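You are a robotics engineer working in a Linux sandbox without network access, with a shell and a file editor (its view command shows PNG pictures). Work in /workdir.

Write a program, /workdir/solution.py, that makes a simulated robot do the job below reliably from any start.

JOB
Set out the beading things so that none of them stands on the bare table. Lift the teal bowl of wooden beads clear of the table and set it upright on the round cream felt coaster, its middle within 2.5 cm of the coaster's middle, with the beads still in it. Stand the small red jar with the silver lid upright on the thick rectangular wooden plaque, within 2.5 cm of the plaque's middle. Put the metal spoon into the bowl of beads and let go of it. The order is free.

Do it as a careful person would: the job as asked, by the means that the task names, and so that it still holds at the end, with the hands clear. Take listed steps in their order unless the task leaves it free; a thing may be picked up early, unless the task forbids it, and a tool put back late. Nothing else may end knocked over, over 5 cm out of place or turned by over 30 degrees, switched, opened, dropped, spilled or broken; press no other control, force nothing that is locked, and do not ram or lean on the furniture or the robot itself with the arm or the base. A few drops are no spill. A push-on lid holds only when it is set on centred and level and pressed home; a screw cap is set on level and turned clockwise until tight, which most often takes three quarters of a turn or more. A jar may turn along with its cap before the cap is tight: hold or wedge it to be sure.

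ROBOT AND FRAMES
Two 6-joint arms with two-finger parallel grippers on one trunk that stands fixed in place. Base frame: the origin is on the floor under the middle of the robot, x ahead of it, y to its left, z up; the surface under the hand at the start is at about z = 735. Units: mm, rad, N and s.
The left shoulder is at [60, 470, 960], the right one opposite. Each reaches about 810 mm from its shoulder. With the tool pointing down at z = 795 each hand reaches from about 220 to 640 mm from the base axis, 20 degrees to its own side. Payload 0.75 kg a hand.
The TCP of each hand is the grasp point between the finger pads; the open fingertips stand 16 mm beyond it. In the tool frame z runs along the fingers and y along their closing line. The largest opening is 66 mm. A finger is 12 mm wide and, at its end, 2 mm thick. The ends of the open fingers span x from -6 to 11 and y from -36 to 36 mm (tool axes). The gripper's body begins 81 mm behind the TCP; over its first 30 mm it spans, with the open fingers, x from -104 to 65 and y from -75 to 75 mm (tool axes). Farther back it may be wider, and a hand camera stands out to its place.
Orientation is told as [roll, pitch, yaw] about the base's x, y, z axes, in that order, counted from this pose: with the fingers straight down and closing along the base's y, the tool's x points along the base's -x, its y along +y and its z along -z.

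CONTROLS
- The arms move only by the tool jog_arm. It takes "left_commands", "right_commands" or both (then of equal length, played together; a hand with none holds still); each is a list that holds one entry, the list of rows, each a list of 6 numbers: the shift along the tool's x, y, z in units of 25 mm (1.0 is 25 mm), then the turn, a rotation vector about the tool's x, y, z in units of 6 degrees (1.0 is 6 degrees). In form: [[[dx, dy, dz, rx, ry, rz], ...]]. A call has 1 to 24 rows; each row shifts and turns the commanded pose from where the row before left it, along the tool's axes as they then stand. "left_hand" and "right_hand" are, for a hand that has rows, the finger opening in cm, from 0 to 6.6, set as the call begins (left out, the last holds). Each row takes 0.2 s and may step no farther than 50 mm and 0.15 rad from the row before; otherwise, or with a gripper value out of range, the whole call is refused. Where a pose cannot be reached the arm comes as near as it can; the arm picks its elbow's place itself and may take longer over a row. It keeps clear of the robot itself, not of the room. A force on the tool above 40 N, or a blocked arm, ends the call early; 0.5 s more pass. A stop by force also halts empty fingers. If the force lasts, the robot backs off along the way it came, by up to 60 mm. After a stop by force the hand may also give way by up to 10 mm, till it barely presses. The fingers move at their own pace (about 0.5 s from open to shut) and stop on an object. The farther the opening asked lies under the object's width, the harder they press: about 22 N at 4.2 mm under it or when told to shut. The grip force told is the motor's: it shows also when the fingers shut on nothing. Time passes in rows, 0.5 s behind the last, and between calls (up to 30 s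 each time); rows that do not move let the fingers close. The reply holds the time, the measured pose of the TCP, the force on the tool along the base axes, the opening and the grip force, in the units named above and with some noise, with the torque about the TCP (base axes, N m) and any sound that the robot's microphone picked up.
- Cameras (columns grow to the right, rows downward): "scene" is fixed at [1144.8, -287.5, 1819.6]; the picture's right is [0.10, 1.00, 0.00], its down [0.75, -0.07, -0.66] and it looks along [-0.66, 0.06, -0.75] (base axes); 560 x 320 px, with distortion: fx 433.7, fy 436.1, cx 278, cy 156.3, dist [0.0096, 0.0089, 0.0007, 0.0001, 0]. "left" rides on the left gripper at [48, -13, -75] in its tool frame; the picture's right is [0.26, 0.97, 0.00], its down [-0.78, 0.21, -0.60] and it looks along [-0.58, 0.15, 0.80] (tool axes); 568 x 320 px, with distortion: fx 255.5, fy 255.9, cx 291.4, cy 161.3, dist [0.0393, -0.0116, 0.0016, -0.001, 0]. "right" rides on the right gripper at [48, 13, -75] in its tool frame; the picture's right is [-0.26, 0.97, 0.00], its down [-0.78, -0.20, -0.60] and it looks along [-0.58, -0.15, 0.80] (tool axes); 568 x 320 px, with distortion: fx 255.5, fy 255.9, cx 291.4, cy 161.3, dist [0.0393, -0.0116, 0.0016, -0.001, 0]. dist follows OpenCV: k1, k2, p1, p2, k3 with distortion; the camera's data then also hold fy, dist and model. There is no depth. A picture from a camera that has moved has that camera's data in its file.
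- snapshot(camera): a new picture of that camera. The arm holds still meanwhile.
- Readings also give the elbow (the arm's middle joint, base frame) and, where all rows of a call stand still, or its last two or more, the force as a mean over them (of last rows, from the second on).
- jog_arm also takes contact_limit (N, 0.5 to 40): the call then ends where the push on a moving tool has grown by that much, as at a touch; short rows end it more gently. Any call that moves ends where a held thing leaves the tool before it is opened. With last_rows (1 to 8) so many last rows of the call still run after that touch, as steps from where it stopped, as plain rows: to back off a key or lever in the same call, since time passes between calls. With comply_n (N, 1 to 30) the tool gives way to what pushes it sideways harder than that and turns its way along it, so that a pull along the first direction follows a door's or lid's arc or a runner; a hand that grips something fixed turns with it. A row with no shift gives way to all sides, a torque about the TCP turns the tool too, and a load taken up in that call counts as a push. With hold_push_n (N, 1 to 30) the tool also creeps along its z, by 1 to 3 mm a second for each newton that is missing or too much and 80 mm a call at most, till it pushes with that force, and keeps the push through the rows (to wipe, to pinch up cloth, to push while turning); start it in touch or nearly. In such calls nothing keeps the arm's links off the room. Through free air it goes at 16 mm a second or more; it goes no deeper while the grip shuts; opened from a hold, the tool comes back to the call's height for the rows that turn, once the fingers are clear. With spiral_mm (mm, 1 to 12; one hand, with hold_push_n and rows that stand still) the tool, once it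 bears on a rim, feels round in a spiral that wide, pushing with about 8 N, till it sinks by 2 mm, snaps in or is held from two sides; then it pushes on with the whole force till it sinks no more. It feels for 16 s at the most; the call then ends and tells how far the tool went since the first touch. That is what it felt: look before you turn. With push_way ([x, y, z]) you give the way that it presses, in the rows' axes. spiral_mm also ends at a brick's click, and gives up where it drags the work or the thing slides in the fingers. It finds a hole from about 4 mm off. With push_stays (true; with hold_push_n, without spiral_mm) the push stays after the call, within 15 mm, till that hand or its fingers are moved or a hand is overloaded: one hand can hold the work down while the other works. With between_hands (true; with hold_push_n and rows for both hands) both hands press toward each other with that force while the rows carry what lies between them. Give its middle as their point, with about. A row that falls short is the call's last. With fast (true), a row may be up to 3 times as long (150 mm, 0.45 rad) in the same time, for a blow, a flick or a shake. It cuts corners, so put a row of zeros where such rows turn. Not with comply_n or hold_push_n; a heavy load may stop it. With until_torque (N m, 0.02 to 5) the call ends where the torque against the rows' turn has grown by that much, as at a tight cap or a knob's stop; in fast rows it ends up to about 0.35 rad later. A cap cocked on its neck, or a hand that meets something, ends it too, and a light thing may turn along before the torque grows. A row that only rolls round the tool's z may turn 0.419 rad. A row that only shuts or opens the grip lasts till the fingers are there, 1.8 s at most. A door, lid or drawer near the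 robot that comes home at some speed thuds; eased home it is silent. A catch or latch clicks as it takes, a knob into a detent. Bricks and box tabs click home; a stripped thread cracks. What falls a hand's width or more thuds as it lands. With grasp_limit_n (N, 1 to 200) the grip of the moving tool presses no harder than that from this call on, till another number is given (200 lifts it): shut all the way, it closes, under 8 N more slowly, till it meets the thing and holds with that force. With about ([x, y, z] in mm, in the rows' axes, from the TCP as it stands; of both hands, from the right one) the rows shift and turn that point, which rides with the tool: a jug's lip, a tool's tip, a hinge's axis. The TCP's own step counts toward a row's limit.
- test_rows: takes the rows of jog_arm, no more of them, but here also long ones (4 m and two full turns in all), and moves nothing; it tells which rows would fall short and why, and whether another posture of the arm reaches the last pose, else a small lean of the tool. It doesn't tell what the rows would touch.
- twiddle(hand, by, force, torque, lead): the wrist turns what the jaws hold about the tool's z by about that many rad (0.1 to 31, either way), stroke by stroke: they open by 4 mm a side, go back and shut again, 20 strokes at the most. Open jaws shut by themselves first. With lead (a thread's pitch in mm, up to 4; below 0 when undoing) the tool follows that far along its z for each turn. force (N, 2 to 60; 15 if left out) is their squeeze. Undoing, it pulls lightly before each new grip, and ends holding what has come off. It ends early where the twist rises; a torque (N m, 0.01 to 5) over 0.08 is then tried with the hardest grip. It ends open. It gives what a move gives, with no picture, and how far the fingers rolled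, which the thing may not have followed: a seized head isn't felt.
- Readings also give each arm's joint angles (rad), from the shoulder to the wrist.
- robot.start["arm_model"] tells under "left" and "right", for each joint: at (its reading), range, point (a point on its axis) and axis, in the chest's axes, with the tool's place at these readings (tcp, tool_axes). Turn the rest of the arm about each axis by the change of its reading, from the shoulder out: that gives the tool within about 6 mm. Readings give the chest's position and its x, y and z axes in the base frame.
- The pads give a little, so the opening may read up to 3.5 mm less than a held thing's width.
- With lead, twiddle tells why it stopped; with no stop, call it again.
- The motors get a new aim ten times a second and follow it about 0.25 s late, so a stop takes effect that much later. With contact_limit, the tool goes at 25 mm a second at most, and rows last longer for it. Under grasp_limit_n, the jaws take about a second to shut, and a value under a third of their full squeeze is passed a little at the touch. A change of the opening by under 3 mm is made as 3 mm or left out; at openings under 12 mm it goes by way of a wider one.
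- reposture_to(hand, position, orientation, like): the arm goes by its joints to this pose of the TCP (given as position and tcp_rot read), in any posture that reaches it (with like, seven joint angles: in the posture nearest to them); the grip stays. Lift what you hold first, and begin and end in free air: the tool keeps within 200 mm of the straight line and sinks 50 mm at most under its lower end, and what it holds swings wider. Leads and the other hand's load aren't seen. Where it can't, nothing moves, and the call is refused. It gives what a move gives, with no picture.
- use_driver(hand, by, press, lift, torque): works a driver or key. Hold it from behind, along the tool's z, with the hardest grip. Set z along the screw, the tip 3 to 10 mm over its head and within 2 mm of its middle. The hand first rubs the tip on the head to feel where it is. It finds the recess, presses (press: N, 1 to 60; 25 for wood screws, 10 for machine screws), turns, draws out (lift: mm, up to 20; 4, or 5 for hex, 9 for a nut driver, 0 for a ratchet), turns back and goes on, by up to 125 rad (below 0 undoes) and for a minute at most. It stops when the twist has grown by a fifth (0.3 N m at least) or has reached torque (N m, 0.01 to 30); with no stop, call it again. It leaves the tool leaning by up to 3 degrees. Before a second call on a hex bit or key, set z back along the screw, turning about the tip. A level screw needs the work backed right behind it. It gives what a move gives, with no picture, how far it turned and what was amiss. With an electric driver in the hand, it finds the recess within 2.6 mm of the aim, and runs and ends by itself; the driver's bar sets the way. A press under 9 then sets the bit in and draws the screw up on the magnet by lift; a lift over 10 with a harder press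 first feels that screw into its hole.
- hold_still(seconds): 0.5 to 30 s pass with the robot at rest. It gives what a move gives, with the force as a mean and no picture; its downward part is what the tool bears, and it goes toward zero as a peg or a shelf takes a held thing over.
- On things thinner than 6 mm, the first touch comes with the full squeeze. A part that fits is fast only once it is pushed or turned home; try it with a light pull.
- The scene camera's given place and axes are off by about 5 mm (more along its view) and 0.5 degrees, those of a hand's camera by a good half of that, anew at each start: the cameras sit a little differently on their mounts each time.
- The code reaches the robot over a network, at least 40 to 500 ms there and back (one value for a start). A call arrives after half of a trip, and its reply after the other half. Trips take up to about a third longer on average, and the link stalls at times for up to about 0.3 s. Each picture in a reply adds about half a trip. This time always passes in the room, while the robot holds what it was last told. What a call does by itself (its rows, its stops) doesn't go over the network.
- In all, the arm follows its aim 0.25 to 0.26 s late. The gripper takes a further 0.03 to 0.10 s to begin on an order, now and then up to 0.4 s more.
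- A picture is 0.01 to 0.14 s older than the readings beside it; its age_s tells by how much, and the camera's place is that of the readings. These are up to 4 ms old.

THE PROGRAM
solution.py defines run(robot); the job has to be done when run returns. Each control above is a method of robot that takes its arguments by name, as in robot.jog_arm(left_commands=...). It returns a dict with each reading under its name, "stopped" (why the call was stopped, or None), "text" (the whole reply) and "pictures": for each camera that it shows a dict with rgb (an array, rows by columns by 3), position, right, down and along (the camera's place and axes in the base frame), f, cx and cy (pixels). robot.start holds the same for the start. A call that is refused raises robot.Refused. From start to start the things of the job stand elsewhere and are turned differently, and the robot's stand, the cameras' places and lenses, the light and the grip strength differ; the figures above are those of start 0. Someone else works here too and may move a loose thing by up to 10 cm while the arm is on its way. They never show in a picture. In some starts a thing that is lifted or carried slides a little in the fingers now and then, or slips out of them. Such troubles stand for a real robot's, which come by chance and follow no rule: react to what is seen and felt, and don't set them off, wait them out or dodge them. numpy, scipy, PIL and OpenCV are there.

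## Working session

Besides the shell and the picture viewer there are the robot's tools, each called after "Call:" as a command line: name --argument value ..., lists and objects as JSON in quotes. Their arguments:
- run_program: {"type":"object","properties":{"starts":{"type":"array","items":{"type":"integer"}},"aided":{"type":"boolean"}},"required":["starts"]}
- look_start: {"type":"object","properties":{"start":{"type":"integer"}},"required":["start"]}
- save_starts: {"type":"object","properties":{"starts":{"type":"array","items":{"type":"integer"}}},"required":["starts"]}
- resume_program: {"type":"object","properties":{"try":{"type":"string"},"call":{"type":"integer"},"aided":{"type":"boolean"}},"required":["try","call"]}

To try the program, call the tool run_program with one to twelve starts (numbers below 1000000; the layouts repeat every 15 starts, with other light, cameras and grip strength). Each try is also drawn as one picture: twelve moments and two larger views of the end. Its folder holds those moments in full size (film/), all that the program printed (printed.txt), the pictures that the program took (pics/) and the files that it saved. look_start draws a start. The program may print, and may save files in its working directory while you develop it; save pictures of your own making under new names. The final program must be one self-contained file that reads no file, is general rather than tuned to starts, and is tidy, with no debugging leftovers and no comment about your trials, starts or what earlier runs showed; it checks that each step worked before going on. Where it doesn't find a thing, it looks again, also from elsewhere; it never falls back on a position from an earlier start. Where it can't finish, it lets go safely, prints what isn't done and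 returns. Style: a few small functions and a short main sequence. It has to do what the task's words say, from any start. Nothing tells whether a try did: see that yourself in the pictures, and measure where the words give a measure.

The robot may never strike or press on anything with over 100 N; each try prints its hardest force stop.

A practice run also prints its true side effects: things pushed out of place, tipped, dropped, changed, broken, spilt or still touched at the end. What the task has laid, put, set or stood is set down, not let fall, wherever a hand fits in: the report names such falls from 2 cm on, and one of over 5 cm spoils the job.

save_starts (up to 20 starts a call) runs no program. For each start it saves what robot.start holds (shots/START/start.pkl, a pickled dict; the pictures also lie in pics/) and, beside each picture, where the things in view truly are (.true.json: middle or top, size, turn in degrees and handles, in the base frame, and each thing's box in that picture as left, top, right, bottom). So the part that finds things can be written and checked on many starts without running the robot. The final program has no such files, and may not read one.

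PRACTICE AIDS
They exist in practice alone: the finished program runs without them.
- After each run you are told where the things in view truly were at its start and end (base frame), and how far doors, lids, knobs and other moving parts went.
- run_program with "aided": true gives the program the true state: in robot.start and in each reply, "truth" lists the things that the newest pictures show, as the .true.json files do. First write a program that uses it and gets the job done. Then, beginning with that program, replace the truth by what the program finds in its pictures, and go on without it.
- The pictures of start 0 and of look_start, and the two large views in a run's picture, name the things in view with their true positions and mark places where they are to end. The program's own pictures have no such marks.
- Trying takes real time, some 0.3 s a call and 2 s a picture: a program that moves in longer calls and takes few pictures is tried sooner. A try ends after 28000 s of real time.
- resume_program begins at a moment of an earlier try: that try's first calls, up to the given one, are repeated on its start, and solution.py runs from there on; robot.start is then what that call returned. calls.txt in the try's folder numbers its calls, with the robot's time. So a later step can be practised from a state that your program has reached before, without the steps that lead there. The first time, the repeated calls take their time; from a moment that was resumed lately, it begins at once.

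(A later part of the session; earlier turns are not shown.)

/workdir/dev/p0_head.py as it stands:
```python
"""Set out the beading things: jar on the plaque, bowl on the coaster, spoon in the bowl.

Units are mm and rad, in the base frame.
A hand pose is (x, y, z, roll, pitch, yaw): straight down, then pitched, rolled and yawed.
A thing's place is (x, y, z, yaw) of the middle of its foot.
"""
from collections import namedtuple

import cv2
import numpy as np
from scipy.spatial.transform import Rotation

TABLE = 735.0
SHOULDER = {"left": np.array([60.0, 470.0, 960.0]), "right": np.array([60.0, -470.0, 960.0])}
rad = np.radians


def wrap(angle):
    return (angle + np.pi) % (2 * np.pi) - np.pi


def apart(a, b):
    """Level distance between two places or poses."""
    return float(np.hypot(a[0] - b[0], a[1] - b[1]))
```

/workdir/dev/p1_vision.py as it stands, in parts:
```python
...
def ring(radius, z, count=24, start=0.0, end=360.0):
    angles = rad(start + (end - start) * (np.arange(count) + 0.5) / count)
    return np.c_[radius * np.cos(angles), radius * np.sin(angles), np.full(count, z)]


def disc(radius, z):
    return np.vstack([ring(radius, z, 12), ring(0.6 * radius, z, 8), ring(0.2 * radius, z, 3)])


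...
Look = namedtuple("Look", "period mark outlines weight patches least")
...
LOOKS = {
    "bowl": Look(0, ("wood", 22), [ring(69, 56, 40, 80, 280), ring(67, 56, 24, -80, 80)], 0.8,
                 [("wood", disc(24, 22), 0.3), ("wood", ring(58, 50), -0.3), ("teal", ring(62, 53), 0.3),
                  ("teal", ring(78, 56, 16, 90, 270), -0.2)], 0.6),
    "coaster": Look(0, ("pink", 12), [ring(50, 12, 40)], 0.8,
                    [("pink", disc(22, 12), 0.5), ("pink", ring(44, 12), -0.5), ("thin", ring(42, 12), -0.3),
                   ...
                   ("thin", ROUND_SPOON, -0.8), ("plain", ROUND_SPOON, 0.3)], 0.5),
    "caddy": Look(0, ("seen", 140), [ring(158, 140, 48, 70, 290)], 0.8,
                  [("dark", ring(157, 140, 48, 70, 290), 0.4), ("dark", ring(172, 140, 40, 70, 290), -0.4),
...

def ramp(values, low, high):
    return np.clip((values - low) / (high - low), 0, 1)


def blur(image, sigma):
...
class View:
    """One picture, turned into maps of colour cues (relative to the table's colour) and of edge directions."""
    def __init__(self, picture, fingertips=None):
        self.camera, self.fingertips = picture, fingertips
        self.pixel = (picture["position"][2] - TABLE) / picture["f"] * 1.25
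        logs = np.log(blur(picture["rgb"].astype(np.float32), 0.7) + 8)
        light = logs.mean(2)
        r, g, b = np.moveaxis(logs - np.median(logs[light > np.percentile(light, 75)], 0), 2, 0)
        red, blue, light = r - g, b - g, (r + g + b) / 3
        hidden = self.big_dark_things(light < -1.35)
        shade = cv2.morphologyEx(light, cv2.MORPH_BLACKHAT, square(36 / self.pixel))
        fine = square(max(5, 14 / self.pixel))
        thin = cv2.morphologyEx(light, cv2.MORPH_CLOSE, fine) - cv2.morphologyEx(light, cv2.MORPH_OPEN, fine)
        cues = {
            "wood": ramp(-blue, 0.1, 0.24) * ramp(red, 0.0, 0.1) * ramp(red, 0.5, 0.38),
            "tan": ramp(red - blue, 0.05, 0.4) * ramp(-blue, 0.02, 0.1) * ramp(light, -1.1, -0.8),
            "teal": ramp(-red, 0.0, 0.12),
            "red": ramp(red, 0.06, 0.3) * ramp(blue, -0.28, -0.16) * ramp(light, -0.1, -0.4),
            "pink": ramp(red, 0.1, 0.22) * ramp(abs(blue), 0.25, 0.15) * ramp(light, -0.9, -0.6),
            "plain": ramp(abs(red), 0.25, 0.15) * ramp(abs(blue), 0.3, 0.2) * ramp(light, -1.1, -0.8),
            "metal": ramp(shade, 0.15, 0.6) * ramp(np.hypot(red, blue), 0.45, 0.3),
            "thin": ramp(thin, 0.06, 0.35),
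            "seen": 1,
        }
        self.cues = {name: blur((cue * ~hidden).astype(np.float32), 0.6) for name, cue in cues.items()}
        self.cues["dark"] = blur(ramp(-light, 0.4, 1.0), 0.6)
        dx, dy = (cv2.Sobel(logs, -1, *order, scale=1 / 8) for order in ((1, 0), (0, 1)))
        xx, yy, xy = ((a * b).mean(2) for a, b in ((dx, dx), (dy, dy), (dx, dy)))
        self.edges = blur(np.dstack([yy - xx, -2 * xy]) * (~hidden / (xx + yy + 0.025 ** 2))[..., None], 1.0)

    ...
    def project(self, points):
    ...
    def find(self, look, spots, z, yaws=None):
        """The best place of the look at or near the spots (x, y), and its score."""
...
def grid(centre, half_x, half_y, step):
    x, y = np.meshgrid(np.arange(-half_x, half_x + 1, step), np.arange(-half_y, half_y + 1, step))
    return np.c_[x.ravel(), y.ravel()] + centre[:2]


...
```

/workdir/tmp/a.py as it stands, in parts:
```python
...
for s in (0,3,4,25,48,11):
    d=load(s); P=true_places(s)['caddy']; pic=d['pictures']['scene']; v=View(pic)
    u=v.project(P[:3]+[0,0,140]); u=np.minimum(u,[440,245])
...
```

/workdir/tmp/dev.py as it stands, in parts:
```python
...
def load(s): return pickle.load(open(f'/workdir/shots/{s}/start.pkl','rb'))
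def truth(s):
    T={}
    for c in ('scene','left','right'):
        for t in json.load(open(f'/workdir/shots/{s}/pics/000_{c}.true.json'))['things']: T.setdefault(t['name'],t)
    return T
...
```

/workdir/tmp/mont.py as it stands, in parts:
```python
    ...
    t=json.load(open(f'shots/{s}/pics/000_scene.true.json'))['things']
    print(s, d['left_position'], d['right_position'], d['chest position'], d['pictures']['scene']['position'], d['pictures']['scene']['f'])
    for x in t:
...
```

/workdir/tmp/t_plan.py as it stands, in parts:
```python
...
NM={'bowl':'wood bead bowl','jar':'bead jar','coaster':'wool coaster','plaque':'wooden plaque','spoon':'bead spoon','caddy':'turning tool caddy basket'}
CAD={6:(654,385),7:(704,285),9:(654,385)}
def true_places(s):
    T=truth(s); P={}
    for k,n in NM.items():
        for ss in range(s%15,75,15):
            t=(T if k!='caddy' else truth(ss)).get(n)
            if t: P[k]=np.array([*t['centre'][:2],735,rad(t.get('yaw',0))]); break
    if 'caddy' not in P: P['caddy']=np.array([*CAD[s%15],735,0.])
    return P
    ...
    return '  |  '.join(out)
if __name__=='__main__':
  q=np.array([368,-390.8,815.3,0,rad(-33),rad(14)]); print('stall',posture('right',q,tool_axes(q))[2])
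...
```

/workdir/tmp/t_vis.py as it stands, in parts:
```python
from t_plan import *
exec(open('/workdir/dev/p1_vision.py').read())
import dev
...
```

View /workdir/tmp/m.png

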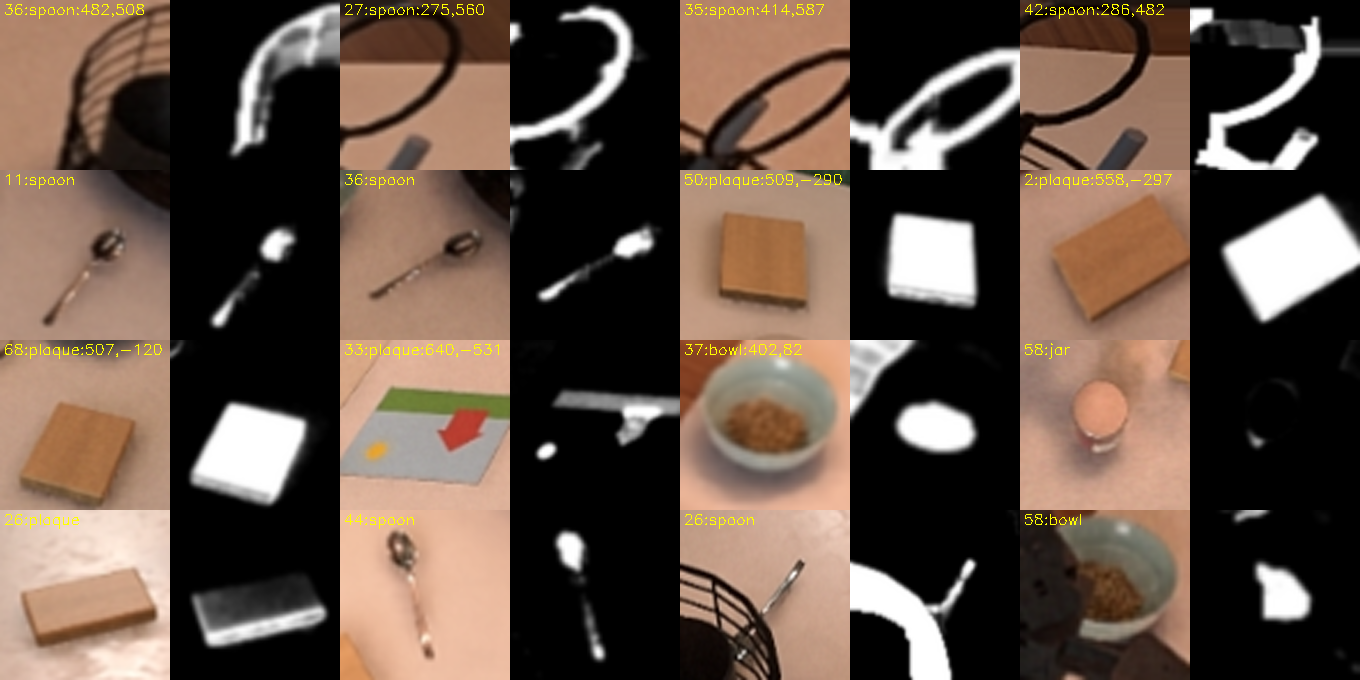

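```bash
cd /workdir/tmp; export OMP_NUM_THREADS=1; sed -i 's/"seen": 1,/"any": 1,/; s/Look(0, ("seen", 140)/Look(0, ("dark", 60)/' ../dev/p1_vision.py; sed -i '/"any": 1,/d' ../dev/p1_vision.py; cat > t_cad.py <<'E'
from t_plan import *
exec(open('/workdir/dev/p1_vision.py').read())
import dev
from multiprocessing import Pool
def one(s):
    st=load(s); P=true_places(s); out=[]
    for cam in ('scene','left'):
        v=View(st['pictures'][cam],None if cam=='scene' else np.array(st['left_position']))
        spots=grid(np.array([560.,0]),240,700,8)
        f,sc=v.find(LOOKS['caddy'],spots,TABLE)
        if f is None: f=np.zeros(4)
        out+=[*(f-P['caddy'])[:2],sc]
    return out
if __name__=='__main__':
    S=list(range(75)); cv2.setNumThreads(1)
    R=np.array(Pool(2).map(one,S))
    np.set_printoptions(precision=2,suppress=True,linewidth=200)
    for l in range(15): print(l,' | '.join('%4.0f %4.0f %.2f;%4.0f %4.0f %.2f'%tuple(R[s]) for s in range(l,75,15)))
E
time python t_cad.py
```

```text
0  -11  -12 1.18;  23  -10 0.52 |  -19   32 0.75;  11  -16 0.46 |   -7   38 0.95;  20  -14 0.58 |  -10    0 0.70; -88   -3 0.35 |  -10    5 0.98;-120  -46 0.35
1  -26    6 0.94;   3   -5 0.51 |  -23    8 0.80;  17   -0 0.71 |  -11   17 0.92;  16   -7 0.41 |  -11    1 0.99;  30    3 0.58 |  -16    3 0.90;  12   -9 0.70
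2   -6    1 1.07;  20  -33 0.51 |  -10   30 0.86;  15  -27 0.55 |   15   20 0.74;  23  -23 0.43 |  -11   28 0.82;  23  -23 0.46 |   -7   15 0.89;  16  -30 0.51
3 -130  -12 0.20; -46   16 0.71 |  -12   27 0.61; -55   22 0.73 |  -11   25 0.69; -61   20 0.73 |  145 -524 0.24; -58   24 0.69 |  -34    8 1.21; -50   22 0.40
4    2   30 0.97; -32 -434 0.37 |  -24   29 1.00; -31 -410 0.37 |   -7   25 0.98;   2   -6 0.41 |   73  261 0.48;  14   -8 0.59 |  -31   58 0.87; -31 -411 0.35
5   -8   -3 0.99; -33  -15 0.42 |    7    9 1.12; -36  -15 0.41 |   -8   30 1.15;  12   -7 0.45 |    7    2 0.53;  -6   -4 0.38 |  -14   10 1.10; -90  -36 0.36
6   -3   -0 1.26;  23  -11 0.41 |  -10    1 0.98; -35  -19 0.37 |    2   33 0.97;  11  -13 0.53 |   -7   20 0.83;   6  -14 0.54 |   -2   56 0.84;   8  -14 0.37
7  -13   60 0.95;  20   30 0.41 |  -61   -1 0.22;-129   -8 0.34 |   14   61 0.91;  37   38 0.47 | -394 -972 0.25;   9   30 0.49 | -354 -964 0.26;-141    8 0.31
8 -355   10 0.19;-118  -11 0.31 |   -1    7 1.05;   6   15 0.45 |  -11   29 1.10; -29 -360 0.36 |   -1   21 0.98; -19 -344 0.39 |  -37   51 0.85;   7   10 0.52
9  -96  -43 0.24; -77  -21 0.61 |   -2   -6 1.00; -40  -10 0.70 |   93 -548 0.20; -60  -23 0.52 |  100 -516 0.19; -69  -13 0.44 |  163 -480 0.21; -21   -5 0.70
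10   -6   -4 1.06;  34  -44 0.40 |  163 -484 0.20;  40  -48 0.42 |  -19   32 1.13; -29  -51 0.36 |   -2   16 1.00;  32  -41 0.37 |    2   24 1.07; -77  -64 0.34
11    9   16 0.97; -23   -4 0.48 |   10  -20 0.78; -19   22 0.68 |  -25   46 0.81; -22   15 0.78 |  -16   53 0.99; -89   -6 0.43 |  156 -511 0.20; -32    8 0.56
12  -78 -110 0.46;   0   19 0.45 |   -6   -5 0.99; -15   12 0.42 |   -8   -5 0.89; -46    7 0.43 |  -21   13 0.95; -34   18 0.80 |   -9    4 0.97; -24   10 0.47
13  -11   40 0.80; -18   14 0.91 |  -12   40 1.07; -26   22 0.83 |   -0   19 0.75; -23   12 0.87 |   -1   32 1.02; -27   11 0.85 |  154 -512 0.37; -10   19 0.88
14   -6   -6 1.01;  -8   -3 0.75 | -170 -207 0.17; -17   -0 0.77 |  -14   40 0.98;   5    4 0.56 |  -12   -8 1.18;  -9   -6 0.68 |   -5   -1 1.03; -13    3 0.76
real	0m22.918s
user	0m41.272s
sys	0m1.020s
```

```bash
cd /workdir/tmp; export OMP_NUM_THREADS=1; cat > t_cad2.py <<'E'
from t_plan import *
exec(open('/workdir/dev/p1_vision.py').read())
import dev
ims=[]
for s in eval(sys.argv[1]):
    st=load(s); P=true_places(s); cam=sys.argv[2]; pic=st['pictures'][cam]
    v=View(pic,None if cam=='scene' else np.array(st['left_position']))
    f,sc=v.find(LOOKS['caddy'],grid(np.array([560.,0]),240,700,8),TABLE)
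    k=2; im=cv2.resize(pic['rgb'],None,fx=k,fy=k,interpolation=cv2.INTER_CUBIC)
    for p,col in ((P['caddy'],(0,255,0)),(f,(255,255,0))):
        for u in v.project(ring(158,140,60)+p[:3]): cv2.circle(im,(int(u[0]*k+.5),int(u[1]*k+.5)),1,col,-1)
    cv2.putText(im,f'{s} {sc:.2f}',(650,160),0,.7,(255,255,0),2)
    ims.append(im[120:,640:] if cam=='scene' else cv2.resize(im,None,fx=.6,fy=.6,interpolation=cv2.INTER_AREA))
dev.grid(ims,3 if cam=='scene' else 2)
E
python t_cad2.py "[15,30,64,66,7,56]" scene
```

```text
(no output)
```

View /workdir/tmp/m.png

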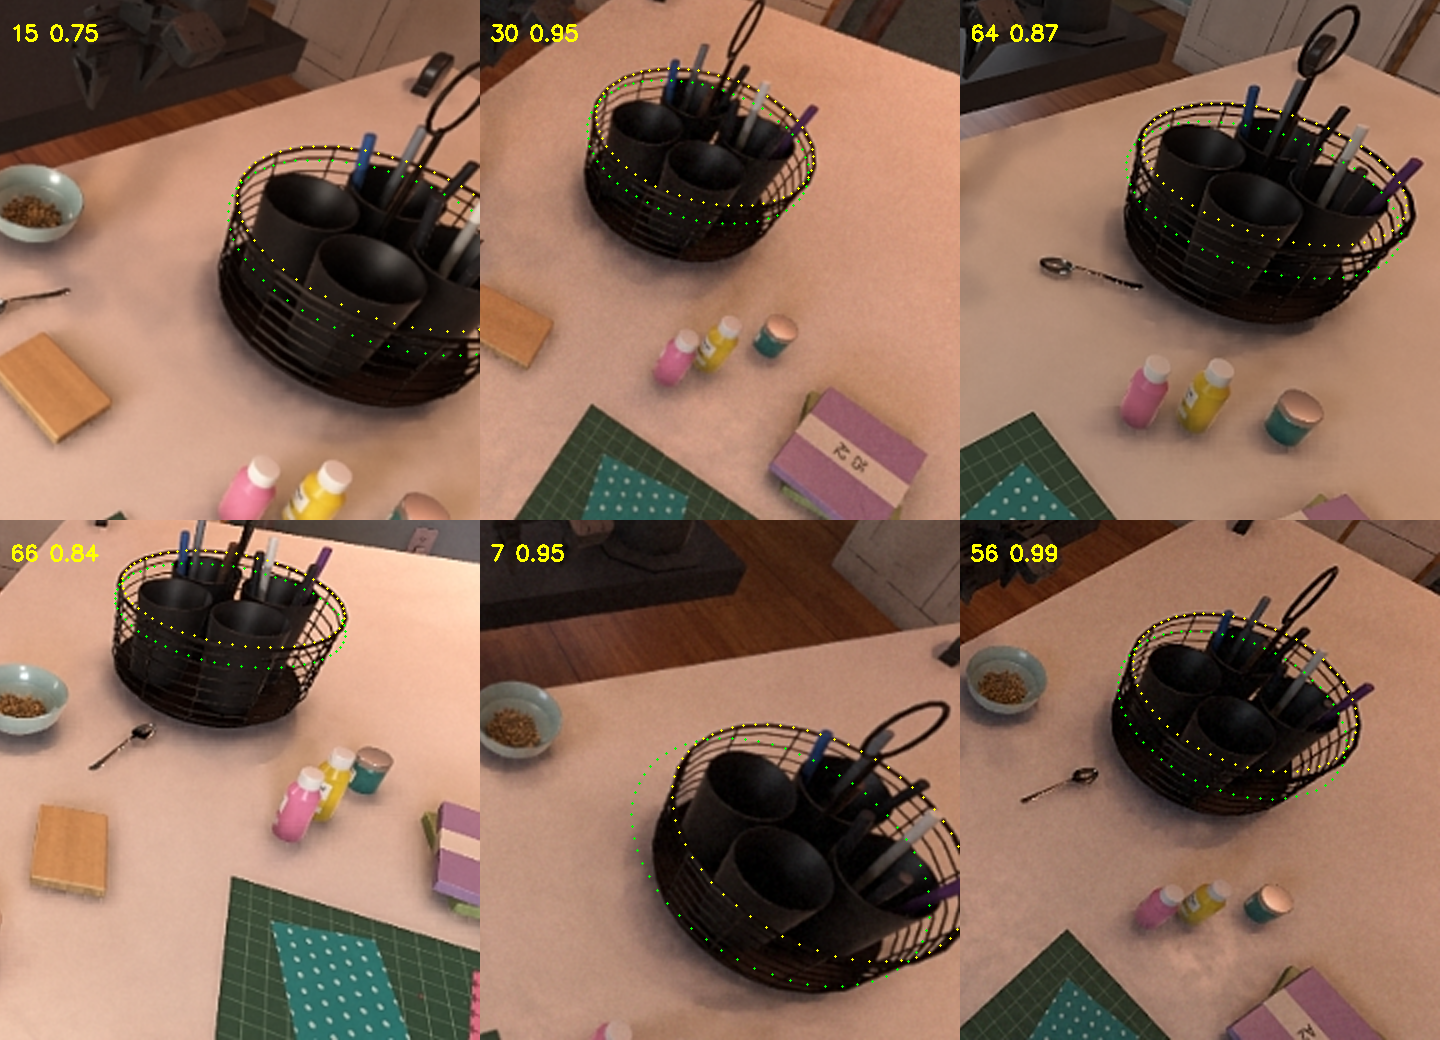

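```bash
cd /workdir/tmp; export OMP_NUM_THREADS=1; cat > t_cad3.py <<'E'
from t_plan import *
exec(open('/workdir/dev/p1_vision.py').read())
import dev
from multiprocessing import Pool
def mk(R,H):
    return Look(0, ("dark", 60), [ring(R, H, 48, 70, 290)], 0.8,
                  [("dark", ring(R-1, H, 48, 70, 290), 0.4), ("dark", ring(R+14, H, 40, 70, 290), -0.4),
                   ("thin", ring(R-12, H, 40, 70, 290), 0.2), ("thin", ring(R+17, H, 40, 70, 290), -0.2),
                   ("dark", np.vstack([disc(100, 130), disc(110, 30)]), 0.2),
                   ("dark", ring(190, 10, 12, -70, 70), -0.2)], 0.2)
C=[(R,H) for R in (152,156,160,164) for H in (140,155,165,175)]
def one(s):
    st=load(s); P=true_places(s); out=[]
    v=View(st['pictures']['scene'])
    ref=np.mean([v.find(LOOKS[n],grid(P[n],40,40,4),TABLE)[0][:2]-P[n][:2] for n in ('plaque','bowl')],0)
    for R,H in C:
        f,sc=v.find(mk(R,H),grid(P['caddy'],80,80,8),TABLE)
        if f is None: f=np.zeros(4)
        out.append([*((f-P['caddy'])[:2]-ref),sc])
    return out
if __name__=='__main__':
    S=[s for s in range(75) if s%15 not in (6,7,9)]; cv2.setNumThreads(1)
    R=np.array(Pool(2).map(one,S)); ok=R[:,4,2]>.7
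    for i,c in enumerate(C): print(c,R[ok,i].mean(0).round(2),R[ok,i].std(0).round(1))
E
time python t_cad3.py; python -c "
from dev import *
print([t for n,t in truth(0).items() if 'basket' in n or 'cup' in n][:2]); print(truth(13).keys())"
```

```text
(152, 140) [-11.06  21.8    0.85] [11.2 15.9  0.1]
(152, 155) [-2.96  5.65  0.94] [4.2 8.6 0.1]
(152, 165) [ 2.17 -5.41  0.97] [3.6 8.1 0.1]
(152, 175) [  6.42 -18.41   0.96] [11.3 14.   0.2]
(156, 140) [-8.66 19.02  0.94] [ 9.  14.1  0.1]
(156, 155) [-1.16  2.7   0.98] [2.8 7.4 0.1]
(156, 165) [ 3.89 -8.06  0.96] [5.  8.9 0.1]
(156, 175) [  7.88 -20.95   0.89] [13.3 14.8  0.1]
(160, 140) [-6.93 16.19  0.97] [ 7.4 12.1  0.1]
(160, 155) [0.46 0.12 0.92] [3.4 7.4 0.1]
(160, 165) [  5.5  -10.42   0.85] [ 6.8 10.8  0.1]
(160, 175) [  9.43 -22.83   0.78] [15.6 15.4  0.1]
(164, 140) [-5.48 13.73  0.91] [ 6.  10.7  0.1]
(164, 155) [ 1.95 -2.13  0.81] [5.4 8.7 0.1]
(164, 165) [  5.44 -13.63   0.74] [12.7 11.7  0.1]
(164, 175) [  9.35 -24.54   0.7 ] [19.  17.4  0.1]
[{'name': 'black caddy cup', 'centre': [537.0, 197.0, 827.0], 'size': [104.0, 101.0, 135.0], 'yaw': -90.0, 'tilt': 0, 'foot_top_z': [759.0, 894.0], 'box': [407, 187, 456, 240]}, {'name': 'turning tool caddy basket', 'centre': [604.0, 236.0, 804.0], 'handles': [[604.0, 236.0, 1105.0]], 'moves': 'turns', 'axis': [0.0, 0.0, 1.0], 'pivot': [604.0, 236.0, 755.0], 'now': -0.0, 'shut_open': [0.0, 360.0], 'box': [390, 170, 526, 303]}]
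dict_keys(['wood bead bowl', 'wool coaster', 'bead jar', 'wooden plaque', 'bead spoon', 'black caddy cup', 'felt pen', 'turning tool caddy basket'])
real	1m19.475s
user	2m34.066s
sys	0m0.568s
```

```bash
cd /workdir/tmp; export OMP_NUM_THREADS=1; python - <<'E'
import re
p='/workdir/dev/p1_vision.py'; s=open(p).read()
a=s.index('    "caddy": Look('); b=s.index('}\n\n\ndef ramp')
s=s[:a]+'''    "caddy": Look(0, ("dark", 60), [ring(156, 157, 48, 70, 290)], 0.8,
                  [("dark", ring(155, 157, 48, 70, 290), 0.4), ("dark", ring(170, 157, 40, 70, 290), -0.4),
                   ("thin", ring(144, 157, 40, 70, 290), 0.2), ("thin", ring(173, 157, 40, 70, 290), -0.2),
                   ("dark", np.vstack([disc(100, 130), disc(110, 30)]), 0.2),
                   ("dark", ring(190, 10, 12, -70, 70), -0.2)], 0.6),
'''+s[b:]
open(p,'w').write(s)
E
sed -i 's/7:(704,285)/7:(704,335)/' t_plan.py; python t_cad.py;  python t_cad2.py "[3,48,52,67,8,25,71,12]" left
```

```text
0   -1  -22 1.16;  21   -9 0.53 |   -5   10 0.77;  15  -16 0.50 |   -3   13 1.00;  12  -16 0.59 |    3  -10 0.71;-102  -45 0.37 |   -7  -13 0.95; -83  -36 0.33
1   -6    2 0.93;   4   -4 0.56 |   -3   -5 0.78;  18    3 0.73 |   -2  -20 0.93;  14  -10 0.44 |    1   -2 0.97;   2   -9 0.68 |    6   -5 0.90;  14   -3 0.73
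2    3  -20 1.05;  16  -27 0.58 |   -5   -1 0.92;  16  -26 0.57 |   -3    2 0.73;  30  -21 0.48 |   -2   15 0.81;  22  -26 0.48 |   13   -9 0.85;   7  -30 0.56
3 -116  -18 0.21; -79    8 0.70 |   -1   16 0.62; -94    5 0.68 |    3   12 0.69; -81   11 0.69 |  148 -509 0.24; -81   21 0.68 |  -16   -7 1.22; -56    4 0.32
4    5    4 1.00; -82 -416 0.36 |  -14   10 1.06; -68 -412 0.34 |   -2   -3 1.03;   1   -7 0.42 |   57  213 0.49;  16  -11 0.58 |  -16   30 1.05; -20 -523 0.31
5   -4  -26 0.92; -39  -16 0.40 |    9   -9 1.09; -28  -18 0.40 |   -1   14 1.19;  -1  -10 0.44 |  -18  -19 0.49; -34  -52 0.37 |   -7  -10 1.09; -88  -35 0.35
6   13   -4 1.24;  20  -12 0.41 |   -6  -37 0.89;  19  -13 0.43 |    3    8 0.98;   8  -18 0.54 |   -0    6 0.84;   5  -15 0.55 |   -4   15 0.96;   7  -14 0.38
7   -4   -7 0.96;  -6  -27 0.38 | -326 -792 0.20;-133  -56 0.30 |   11  -12 0.92; -60  -33 0.50 | -393 -989 0.28;   8  -20 0.50 | -396 -1052 0.27;-152  -26 0.27
8 -100 -210 0.21; -93   29 0.27 |   -1  -22 0.98;   8   13 0.49 |   -5    8 1.13;   8    3 0.41 |    2    1 0.98;   9    5 0.40 |  -20   19 1.00;   6    9 0.56
9 -136  -73 0.23; -86  -23 0.62 |    6   -5 1.00; -78  -21 0.68 |  103 -536 0.20; -74  -26 0.54 |  102 -500 0.19; -40  -52 0.40 |  139 -460 0.19; -83  -17 0.65
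10    5   -3 1.05;  -4  -48 0.40 |  161 -466 0.21;  10  -57 0.43 |  -15   16 1.14;  -2 -111 0.35 |    3   -3 1.02;  30  -43 0.42 |    6    5 1.11; -41  -59 0.35
11    6   -9 0.99; -54  -38 0.42 |   79 -484 0.41; -52    9 0.63 |   -9   13 0.90; -29   16 0.80 |  -11   32 1.08; -55  -24 0.36 |  147 -495 0.18; -42    7 0.54
12  -66 -107 0.45;   1   20 0.44 |   12  -17 0.91; -16   10 0.42 |    7  -12 0.87; -26   13 0.44 |   -2    5 0.95; -20   23 0.83 |   -1    4 0.96; -24    9 0.49
13   -7    2 0.90; -19   15 0.90 |   -9   23 1.08; -29   14 0.77 |    5    2 0.76; -17   15 0.88 |   -3    9 1.06; -26   16 0.85 |  152 -497 0.37;  -9   20 0.88
14   -0  -14 0.97; -11   -4 0.73 | -158 -198 0.17; -49   -8 0.71 |  -11   16 1.03; -58   -9 0.54 |   -3   -7 1.17; -42   -9 0.63 |    1   -1 1.02; -60  -18 0.69
```

View /workdir/tmp/m.png

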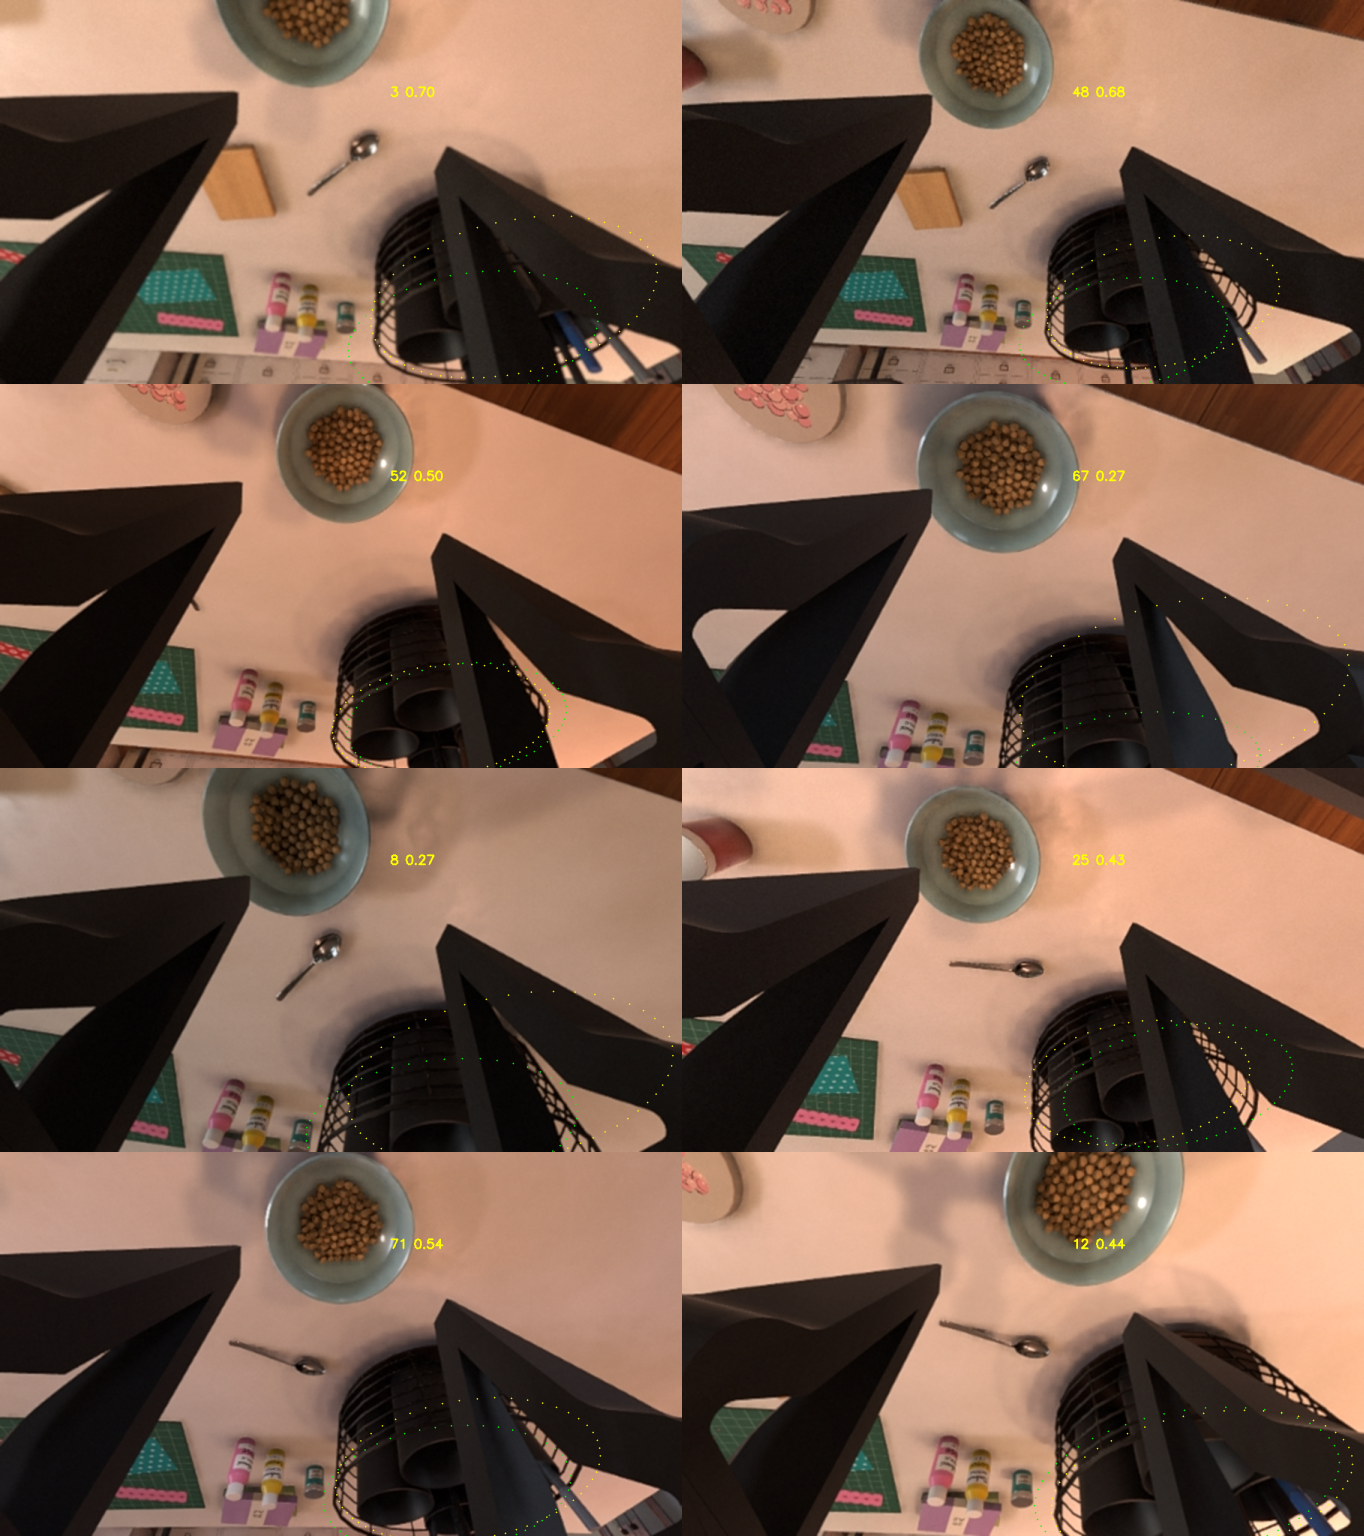

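```bash
cd /workdir; cat runs/007_start0/printed.txt | grep -v '^$' | cut -c1-190 | head -120; ls runs/007_start0 runs/007_start0/pics | head -40; cat runs/007_start0/pics/$(ls runs/007_start0/pics | grep right.json | tail -1)
```

```text
 t 4.7 [ 231.5  499.3 1048.2] [-1.  0.  0.] err [ 1.5 -0.7 -1.8] F [10.3, 2.4, 3.9] w 66.0 0.1  []
   TRUTH [([424.0, -110.0, 742.0], -96.0, 0, [735.0, 749.0])]
 t 8.4 [ 395.7 -115.2  870.4] [-1.  9. -0.] err [ 1.7 -5.2  0.4] F [-16.6, -16.6, -1.2] w 66.0 0.0  []
 t 9.4 [ 393.2 -108.7  870.7] [ 0. 10. -0.] err [-0.8  1.3  0.7] F [-14.6, -16.1, 0.1] w 66.0 0.0  []
 t 11.7 [ 426.  -106.9  799.5] [-0. 11.  0.] err [-3.   3.1 -0.5] F [-15.7, -12.3, 3.8] w 66.0 0.1  []
 t 12.8 [ 430.8 -107.6  798.9] [ 0. 10.  0.] err [ 1.8  2.4 -1.1] F [2.9, 4.8, 2.8] w 66.0 0.2  []
 t 14.7 [ 425.8 -113.8  848.7] [-1. 12.  0.] err [ -3.2  -3.8 -21.3] F [-3.0, -1.3, -8.7] w 66.0 0.0  []
 t 15.8 [ 429.2 -111.2  870. ] [-0. 10. -0.] err [ 0.2 -1.2  0. ] F [-0.8, 0.3, -8.6] w 66.0 0.1  []
 t 18.2 [ 468.3 -289.   873.7] [ 1. 10. -0.] err [0.3 5.  3.7] F [20.7, 8.7, -2.1] w 66.0 0.0  []
 t 19.2 [ 468.3 -294.9  871.2] [ 0. 10.  0.] err [ 0.3 -0.9  1.2] F [18.2, 7.8, -1.1] w 66.0 0.1  []
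 t 22.0 [ 372.2 -415.8  875.3] [  0. -30.  -0.] err [2.2 2.2 5.3] F [12.0, 4.2, -1.7] w 66.0 0.1  []
 t 23.0 [ 370.  -418.5  873.3] [  0. -31.   0.] err [ 0.  -0.5  3.3] F [9.1, 4.2, -1.3] w 66.0 0.1  []
 t 25.4 [ 391.6 -418.2  807.1] [  1. -36.  -1.] err [ 1.6 -0.2  7.1] F [3.6, 1.2, 5.4] w 66.0 0.0  []
 t 26.4 [ 387.5 -420.7  797.5] [ -0. -34.  -0.] err [-2.5 -2.7 -2.5] F [-4.5, -4.4, 6.2] w 66.0 0.1  []
 t 28.4 [ 368.  -390.8  815.3] [ -0. -33.  14.] err [ 68.  -90.8 -84.7] F [10.2, 3.4, -12.0] w 66.0 0.1  []
 t 29.4 [ 366.3 -388.2  816.8] [ -0. -32.  15.] err [ 66.3 -88.2 -83.2] F [11.0, 1.5, -11.6] w 66.0 0.1  []
 t 30.4 [ 363.6 -383.3  816.2] [ -0. -32.  16.] err [  64.6 -210.3   16.2] F [11.7, 3.6, -8.7] w 66.0 0.0  []
 t 31.5 [ 362.1 -380.2  815.8] [ -0. -32.  16.] err [  63.1 -207.2   15.8] F [12.1, 2.2, -8.2] w 66.0 0.1  []
 t 33.0 [ 360.8 -376.6  816.1] [ -1. -32.  17.] err [  61.8 -203.6  -83.9] F [7.4, 3.4, -10.9] w 66.0 0.0  []
 t 34.1 [ 359.7 -373.5  817.1] [ -1. -33.  18.] err [  60.7 -200.5  -82.9] F [9.8, 1.9, -11.3] w 66.0 0.0  []
 t 35.6 [ 356.4 -372.   815.9] [ -1. -32.  17.] err [ -69.6 -281.   -86.1] F [-0.3, 2.8, -10.5] w 49.9 0.0  []
 t 36.7 [ 356.  -370.   816.2] [ -0. -31.  16.] err [ -70.  -279.   -85.8] F [-2.9, 3.1, -7.4] w 49.9 0.0  []
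 t 38.2 [ 357.2 -366.1  817.5] [ -1. -31.  15.] err [ -68.8 -275.1   -4.5] F [-3.4, -0.9, -1.9] w 49.9 0.1  []
 t 42.7 [432.2 -93.6 831.4] [  1.   0. -96.] err [ 6.2 -2.6  9.4] F [-16.0, -16.0, 0.1] w 49.9 0.0  []
 t 44.3 [428.5 -87.6 786.8] [  1.   0. -96.] err [2.5 3.4 4.8] F [4.1, 4.0, 4.7] w 49.9 0.1  []
 t 45.4 [425.4 -89.1 781.6] [  0.   0. -96.] err [-0.6  1.9 -0.4] F [3.3, 3.6, 3.6] w 49.9 0.0  []
 t 47.3 [422.5 -92.  758.8] [ -1.  -1. -96.] err [-3.5 -1.  -3.2] F [-10.3, -9.2, 5.2] w 30.0 0.1  []
 t 48.3 [422.5 -92.4 756.9] [ -1.  -1. -96.] err [ 0.  -0.4  0.6] F [-7.7, -7.7, 4.9] w 30.0 0.1  []
 t 49.4 [422.6 -92.2 754.1] [ -1.  -1. -96.] err [ 0.1  0.2 -0.3] F [-7.9, -7.7, 5.8] w 30.0 0.1  []
 t 50.4 [422.9 -92.1 752.4] [ -1.  -1. -96.] err [0.3 0.1 0.8] F [-6.0, -4.7, 5.4] w 30.0 0.0  []
 t 51.4 [423.3 -92.1 751.5] [ -1.  -1. -96.] err [0.4 0.  1.6] F [-9.2, -9.4, 6.8] w 30.0 0.2  []
 t 53.0 [423.5 -92.1 751.4] [ -1.  -1. -96.] err [ 0.2  0.  -2.1] F [-2.8, -1.5, 5.9] w 29.5 0.2  []
 t 55.0 [424.5 -92.2 751.1] [ -1.  -0. -96.] err [ 1.  -0.1 -0.3] F [5.7, 7.5, 6.6] w 6.5 21.8  []
   TRUTH [([423.0, -110.0, 742.0], -94.0, 1, [735.0, 750.0])]
 t 58.8 [419.3 -97.5 827.6] [ -2.  -2. -96.] err [ -5.2  -5.3 -23.5] F [-3.2, -1.7, -8.8] w 6.5 21.9  []
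 t 60.2 [425.  -92.2 850.7] [ -1.  -0. -96.] err [ 0.5  0.  -0.4] F [2.2, 2.3, -8.1] w 6.5 21.8  []
   TRUTH [([424.0, -110.0, 842.0], -95.0, 1, [835.0, 850.0])]
   TRUTH [([299.0, -23.0, 763.0], 97.0, 0, [735.0, 791.0])]
 t 68.4 [289.8 -58.7 868.6] [-1. 19. 69.] err [ 5.2  3.8 18.6] F [-6.1, -13.0, -1.4] w 6.5 22.0  []
 t 69.4 [285.4 -63.7 850.7] [-0. 22. 70.] err [ 0.8 -1.2  0.7] F [-10.0, -20.1, 0.1] w 6.5 21.9  []
   TRUTH [([289.0, -51.0, 836.0], 71.0, 24, [801.0, 870.0])]
 t 73.0 [284.9 -59.8 808.3] [ 0. 22. 70.] err [0.3 2.7 3.3] F [0.1, 0.6, 4.4] w 6.5 22.3  []
   TRUTH [([289.0, -47.0, 793.0], 72.0, 23, [759.0, 827.0])]
 t 74.6 [284.9 -59.4 806.1] [ 0. 22. 70.] err [0.  0.4 0.3] F [1.5, 3.2, 5.2] w 6.5 21.9  []
[([299.0, -23.0, 763.0], 0), ([289.0, -47.0, 791.0], 23)]
 t 75.7 [284.7 -59.6 803.3] [ 0. 22. 70.] err [-0.2 -0.2 -0.3] F [1.0, 1.3, 4.6] w 6.5 21.8  []
[([299.0, -23.0, 763.0], 0), ([289.0, -47.0, 789.0], 23)]
 t 76.7 [285.  -59.6 800.6] [ 0. 22. 70.] err [ 0.3  0.  -0.2] F [0.2, -0.8, 4.5] w 6.5 21.7  []
[([299.0, -23.0, 763.0], 0), ([289.0, -47.0, 786.0], 23)]
 t 77.7 [284.9 -59.4 798.1] [ 0. 22. 70.] err [-0.1  0.2  0. ] F [1.4, 0.7, 4.8] w 6.5 22.5  []
[([299.0, -23.0, 763.0], 0), ([289.0, -47.0, 783.0], 23)]
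 t 78.8 [284.7 -59.4 795.6] [ 0. 22. 70.] err [-0.2  0.   0. ] F [1.0, 1.4, 4.8] w 6.5 22.2  []
[([299.0, -23.0, 763.0], 0), ([289.0, -47.0, 781.0], 23)]
 t 79.9 [284.7 -59.4 794.6] [ 0. 22. 70.] err [0.  0.  1.5] F [2.2, 4.9, 7.4] w 6.5 21.9  []
[([299.0, -23.0, 763.0], 0), ([289.0, -47.0, 780.0], 23)]
 t 81.0 [284.8 -58.8 794.1] [ 0. 21. 70.] err [0.1 0.6 2. ] F [2.8, 2.3, 9.5] w 6.5 21.1  []
[([299.0, -23.0, 763.0], 0), ([289.0, -46.0, 779.0], 25)]
 t 84.3 [284.7 -58.8 793.9] [ 0. 21. 70.] err [-0.1  0.  -0.2] F [0.3, 2.8, -0.7] w 25.4 0.0  []
   TRUTH [([290.0, -48.0, 780.0], 70.0, 23, [746.0, 815.0])]
 t 87.0 [281.9 -63.5 867.8] [ 0. 24. 70.] err [ -2.8  -4.7 -26.1] F [-1.6, -2.8, -8.8] w 25.4 0.1  []
 t 88.2 [284.4 -58.7 892.8] [ 0. 22. 70.] err [-0.3  0.1 -1.1] F [-1.4, -3.0, -8.8] w 25.4 0.0  []
   TRUTH [([290.0, -48.0, 780.0], 70.0, 23, [745.0, 815.0])]
runs/007_start0:
calls.txt
film
film.png
pics
printed.txt
solution.py

runs/007_start0/pics:
000_left.json
000_left.png
000_right.json
000_right.png
000_scene.json
000_scene.png
002_scene.json
002_scene.png
005_right.json
005_right.png
009_right.json
009_right.png
015_right.json
015_right.png
018_right.json
018_right.png
022_right.json
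022_right.png
028_right.json
028_right.png
034_right.json
034_right.png
038_right.json
038_right.png
041_right.json
041_right.png
048_right.json
048_right.png
052_right.json
052_right.png
053_scene.json
{"position": [266.8, -70.7, 980.3], "right": [-0.8319, 0.5472, -0.092], "down": [0.5087, 0.8183, 0.2674], "along": [0.2216, 0.1757, -0.9591], "f": 255.5, "cx": 291.4, "cy": 161.3, "fy": 255.9, "dist": [0.0393, -0.0116, 0.0016, -0.001, 0], "model": "radial", "age_s": 0.102}
```

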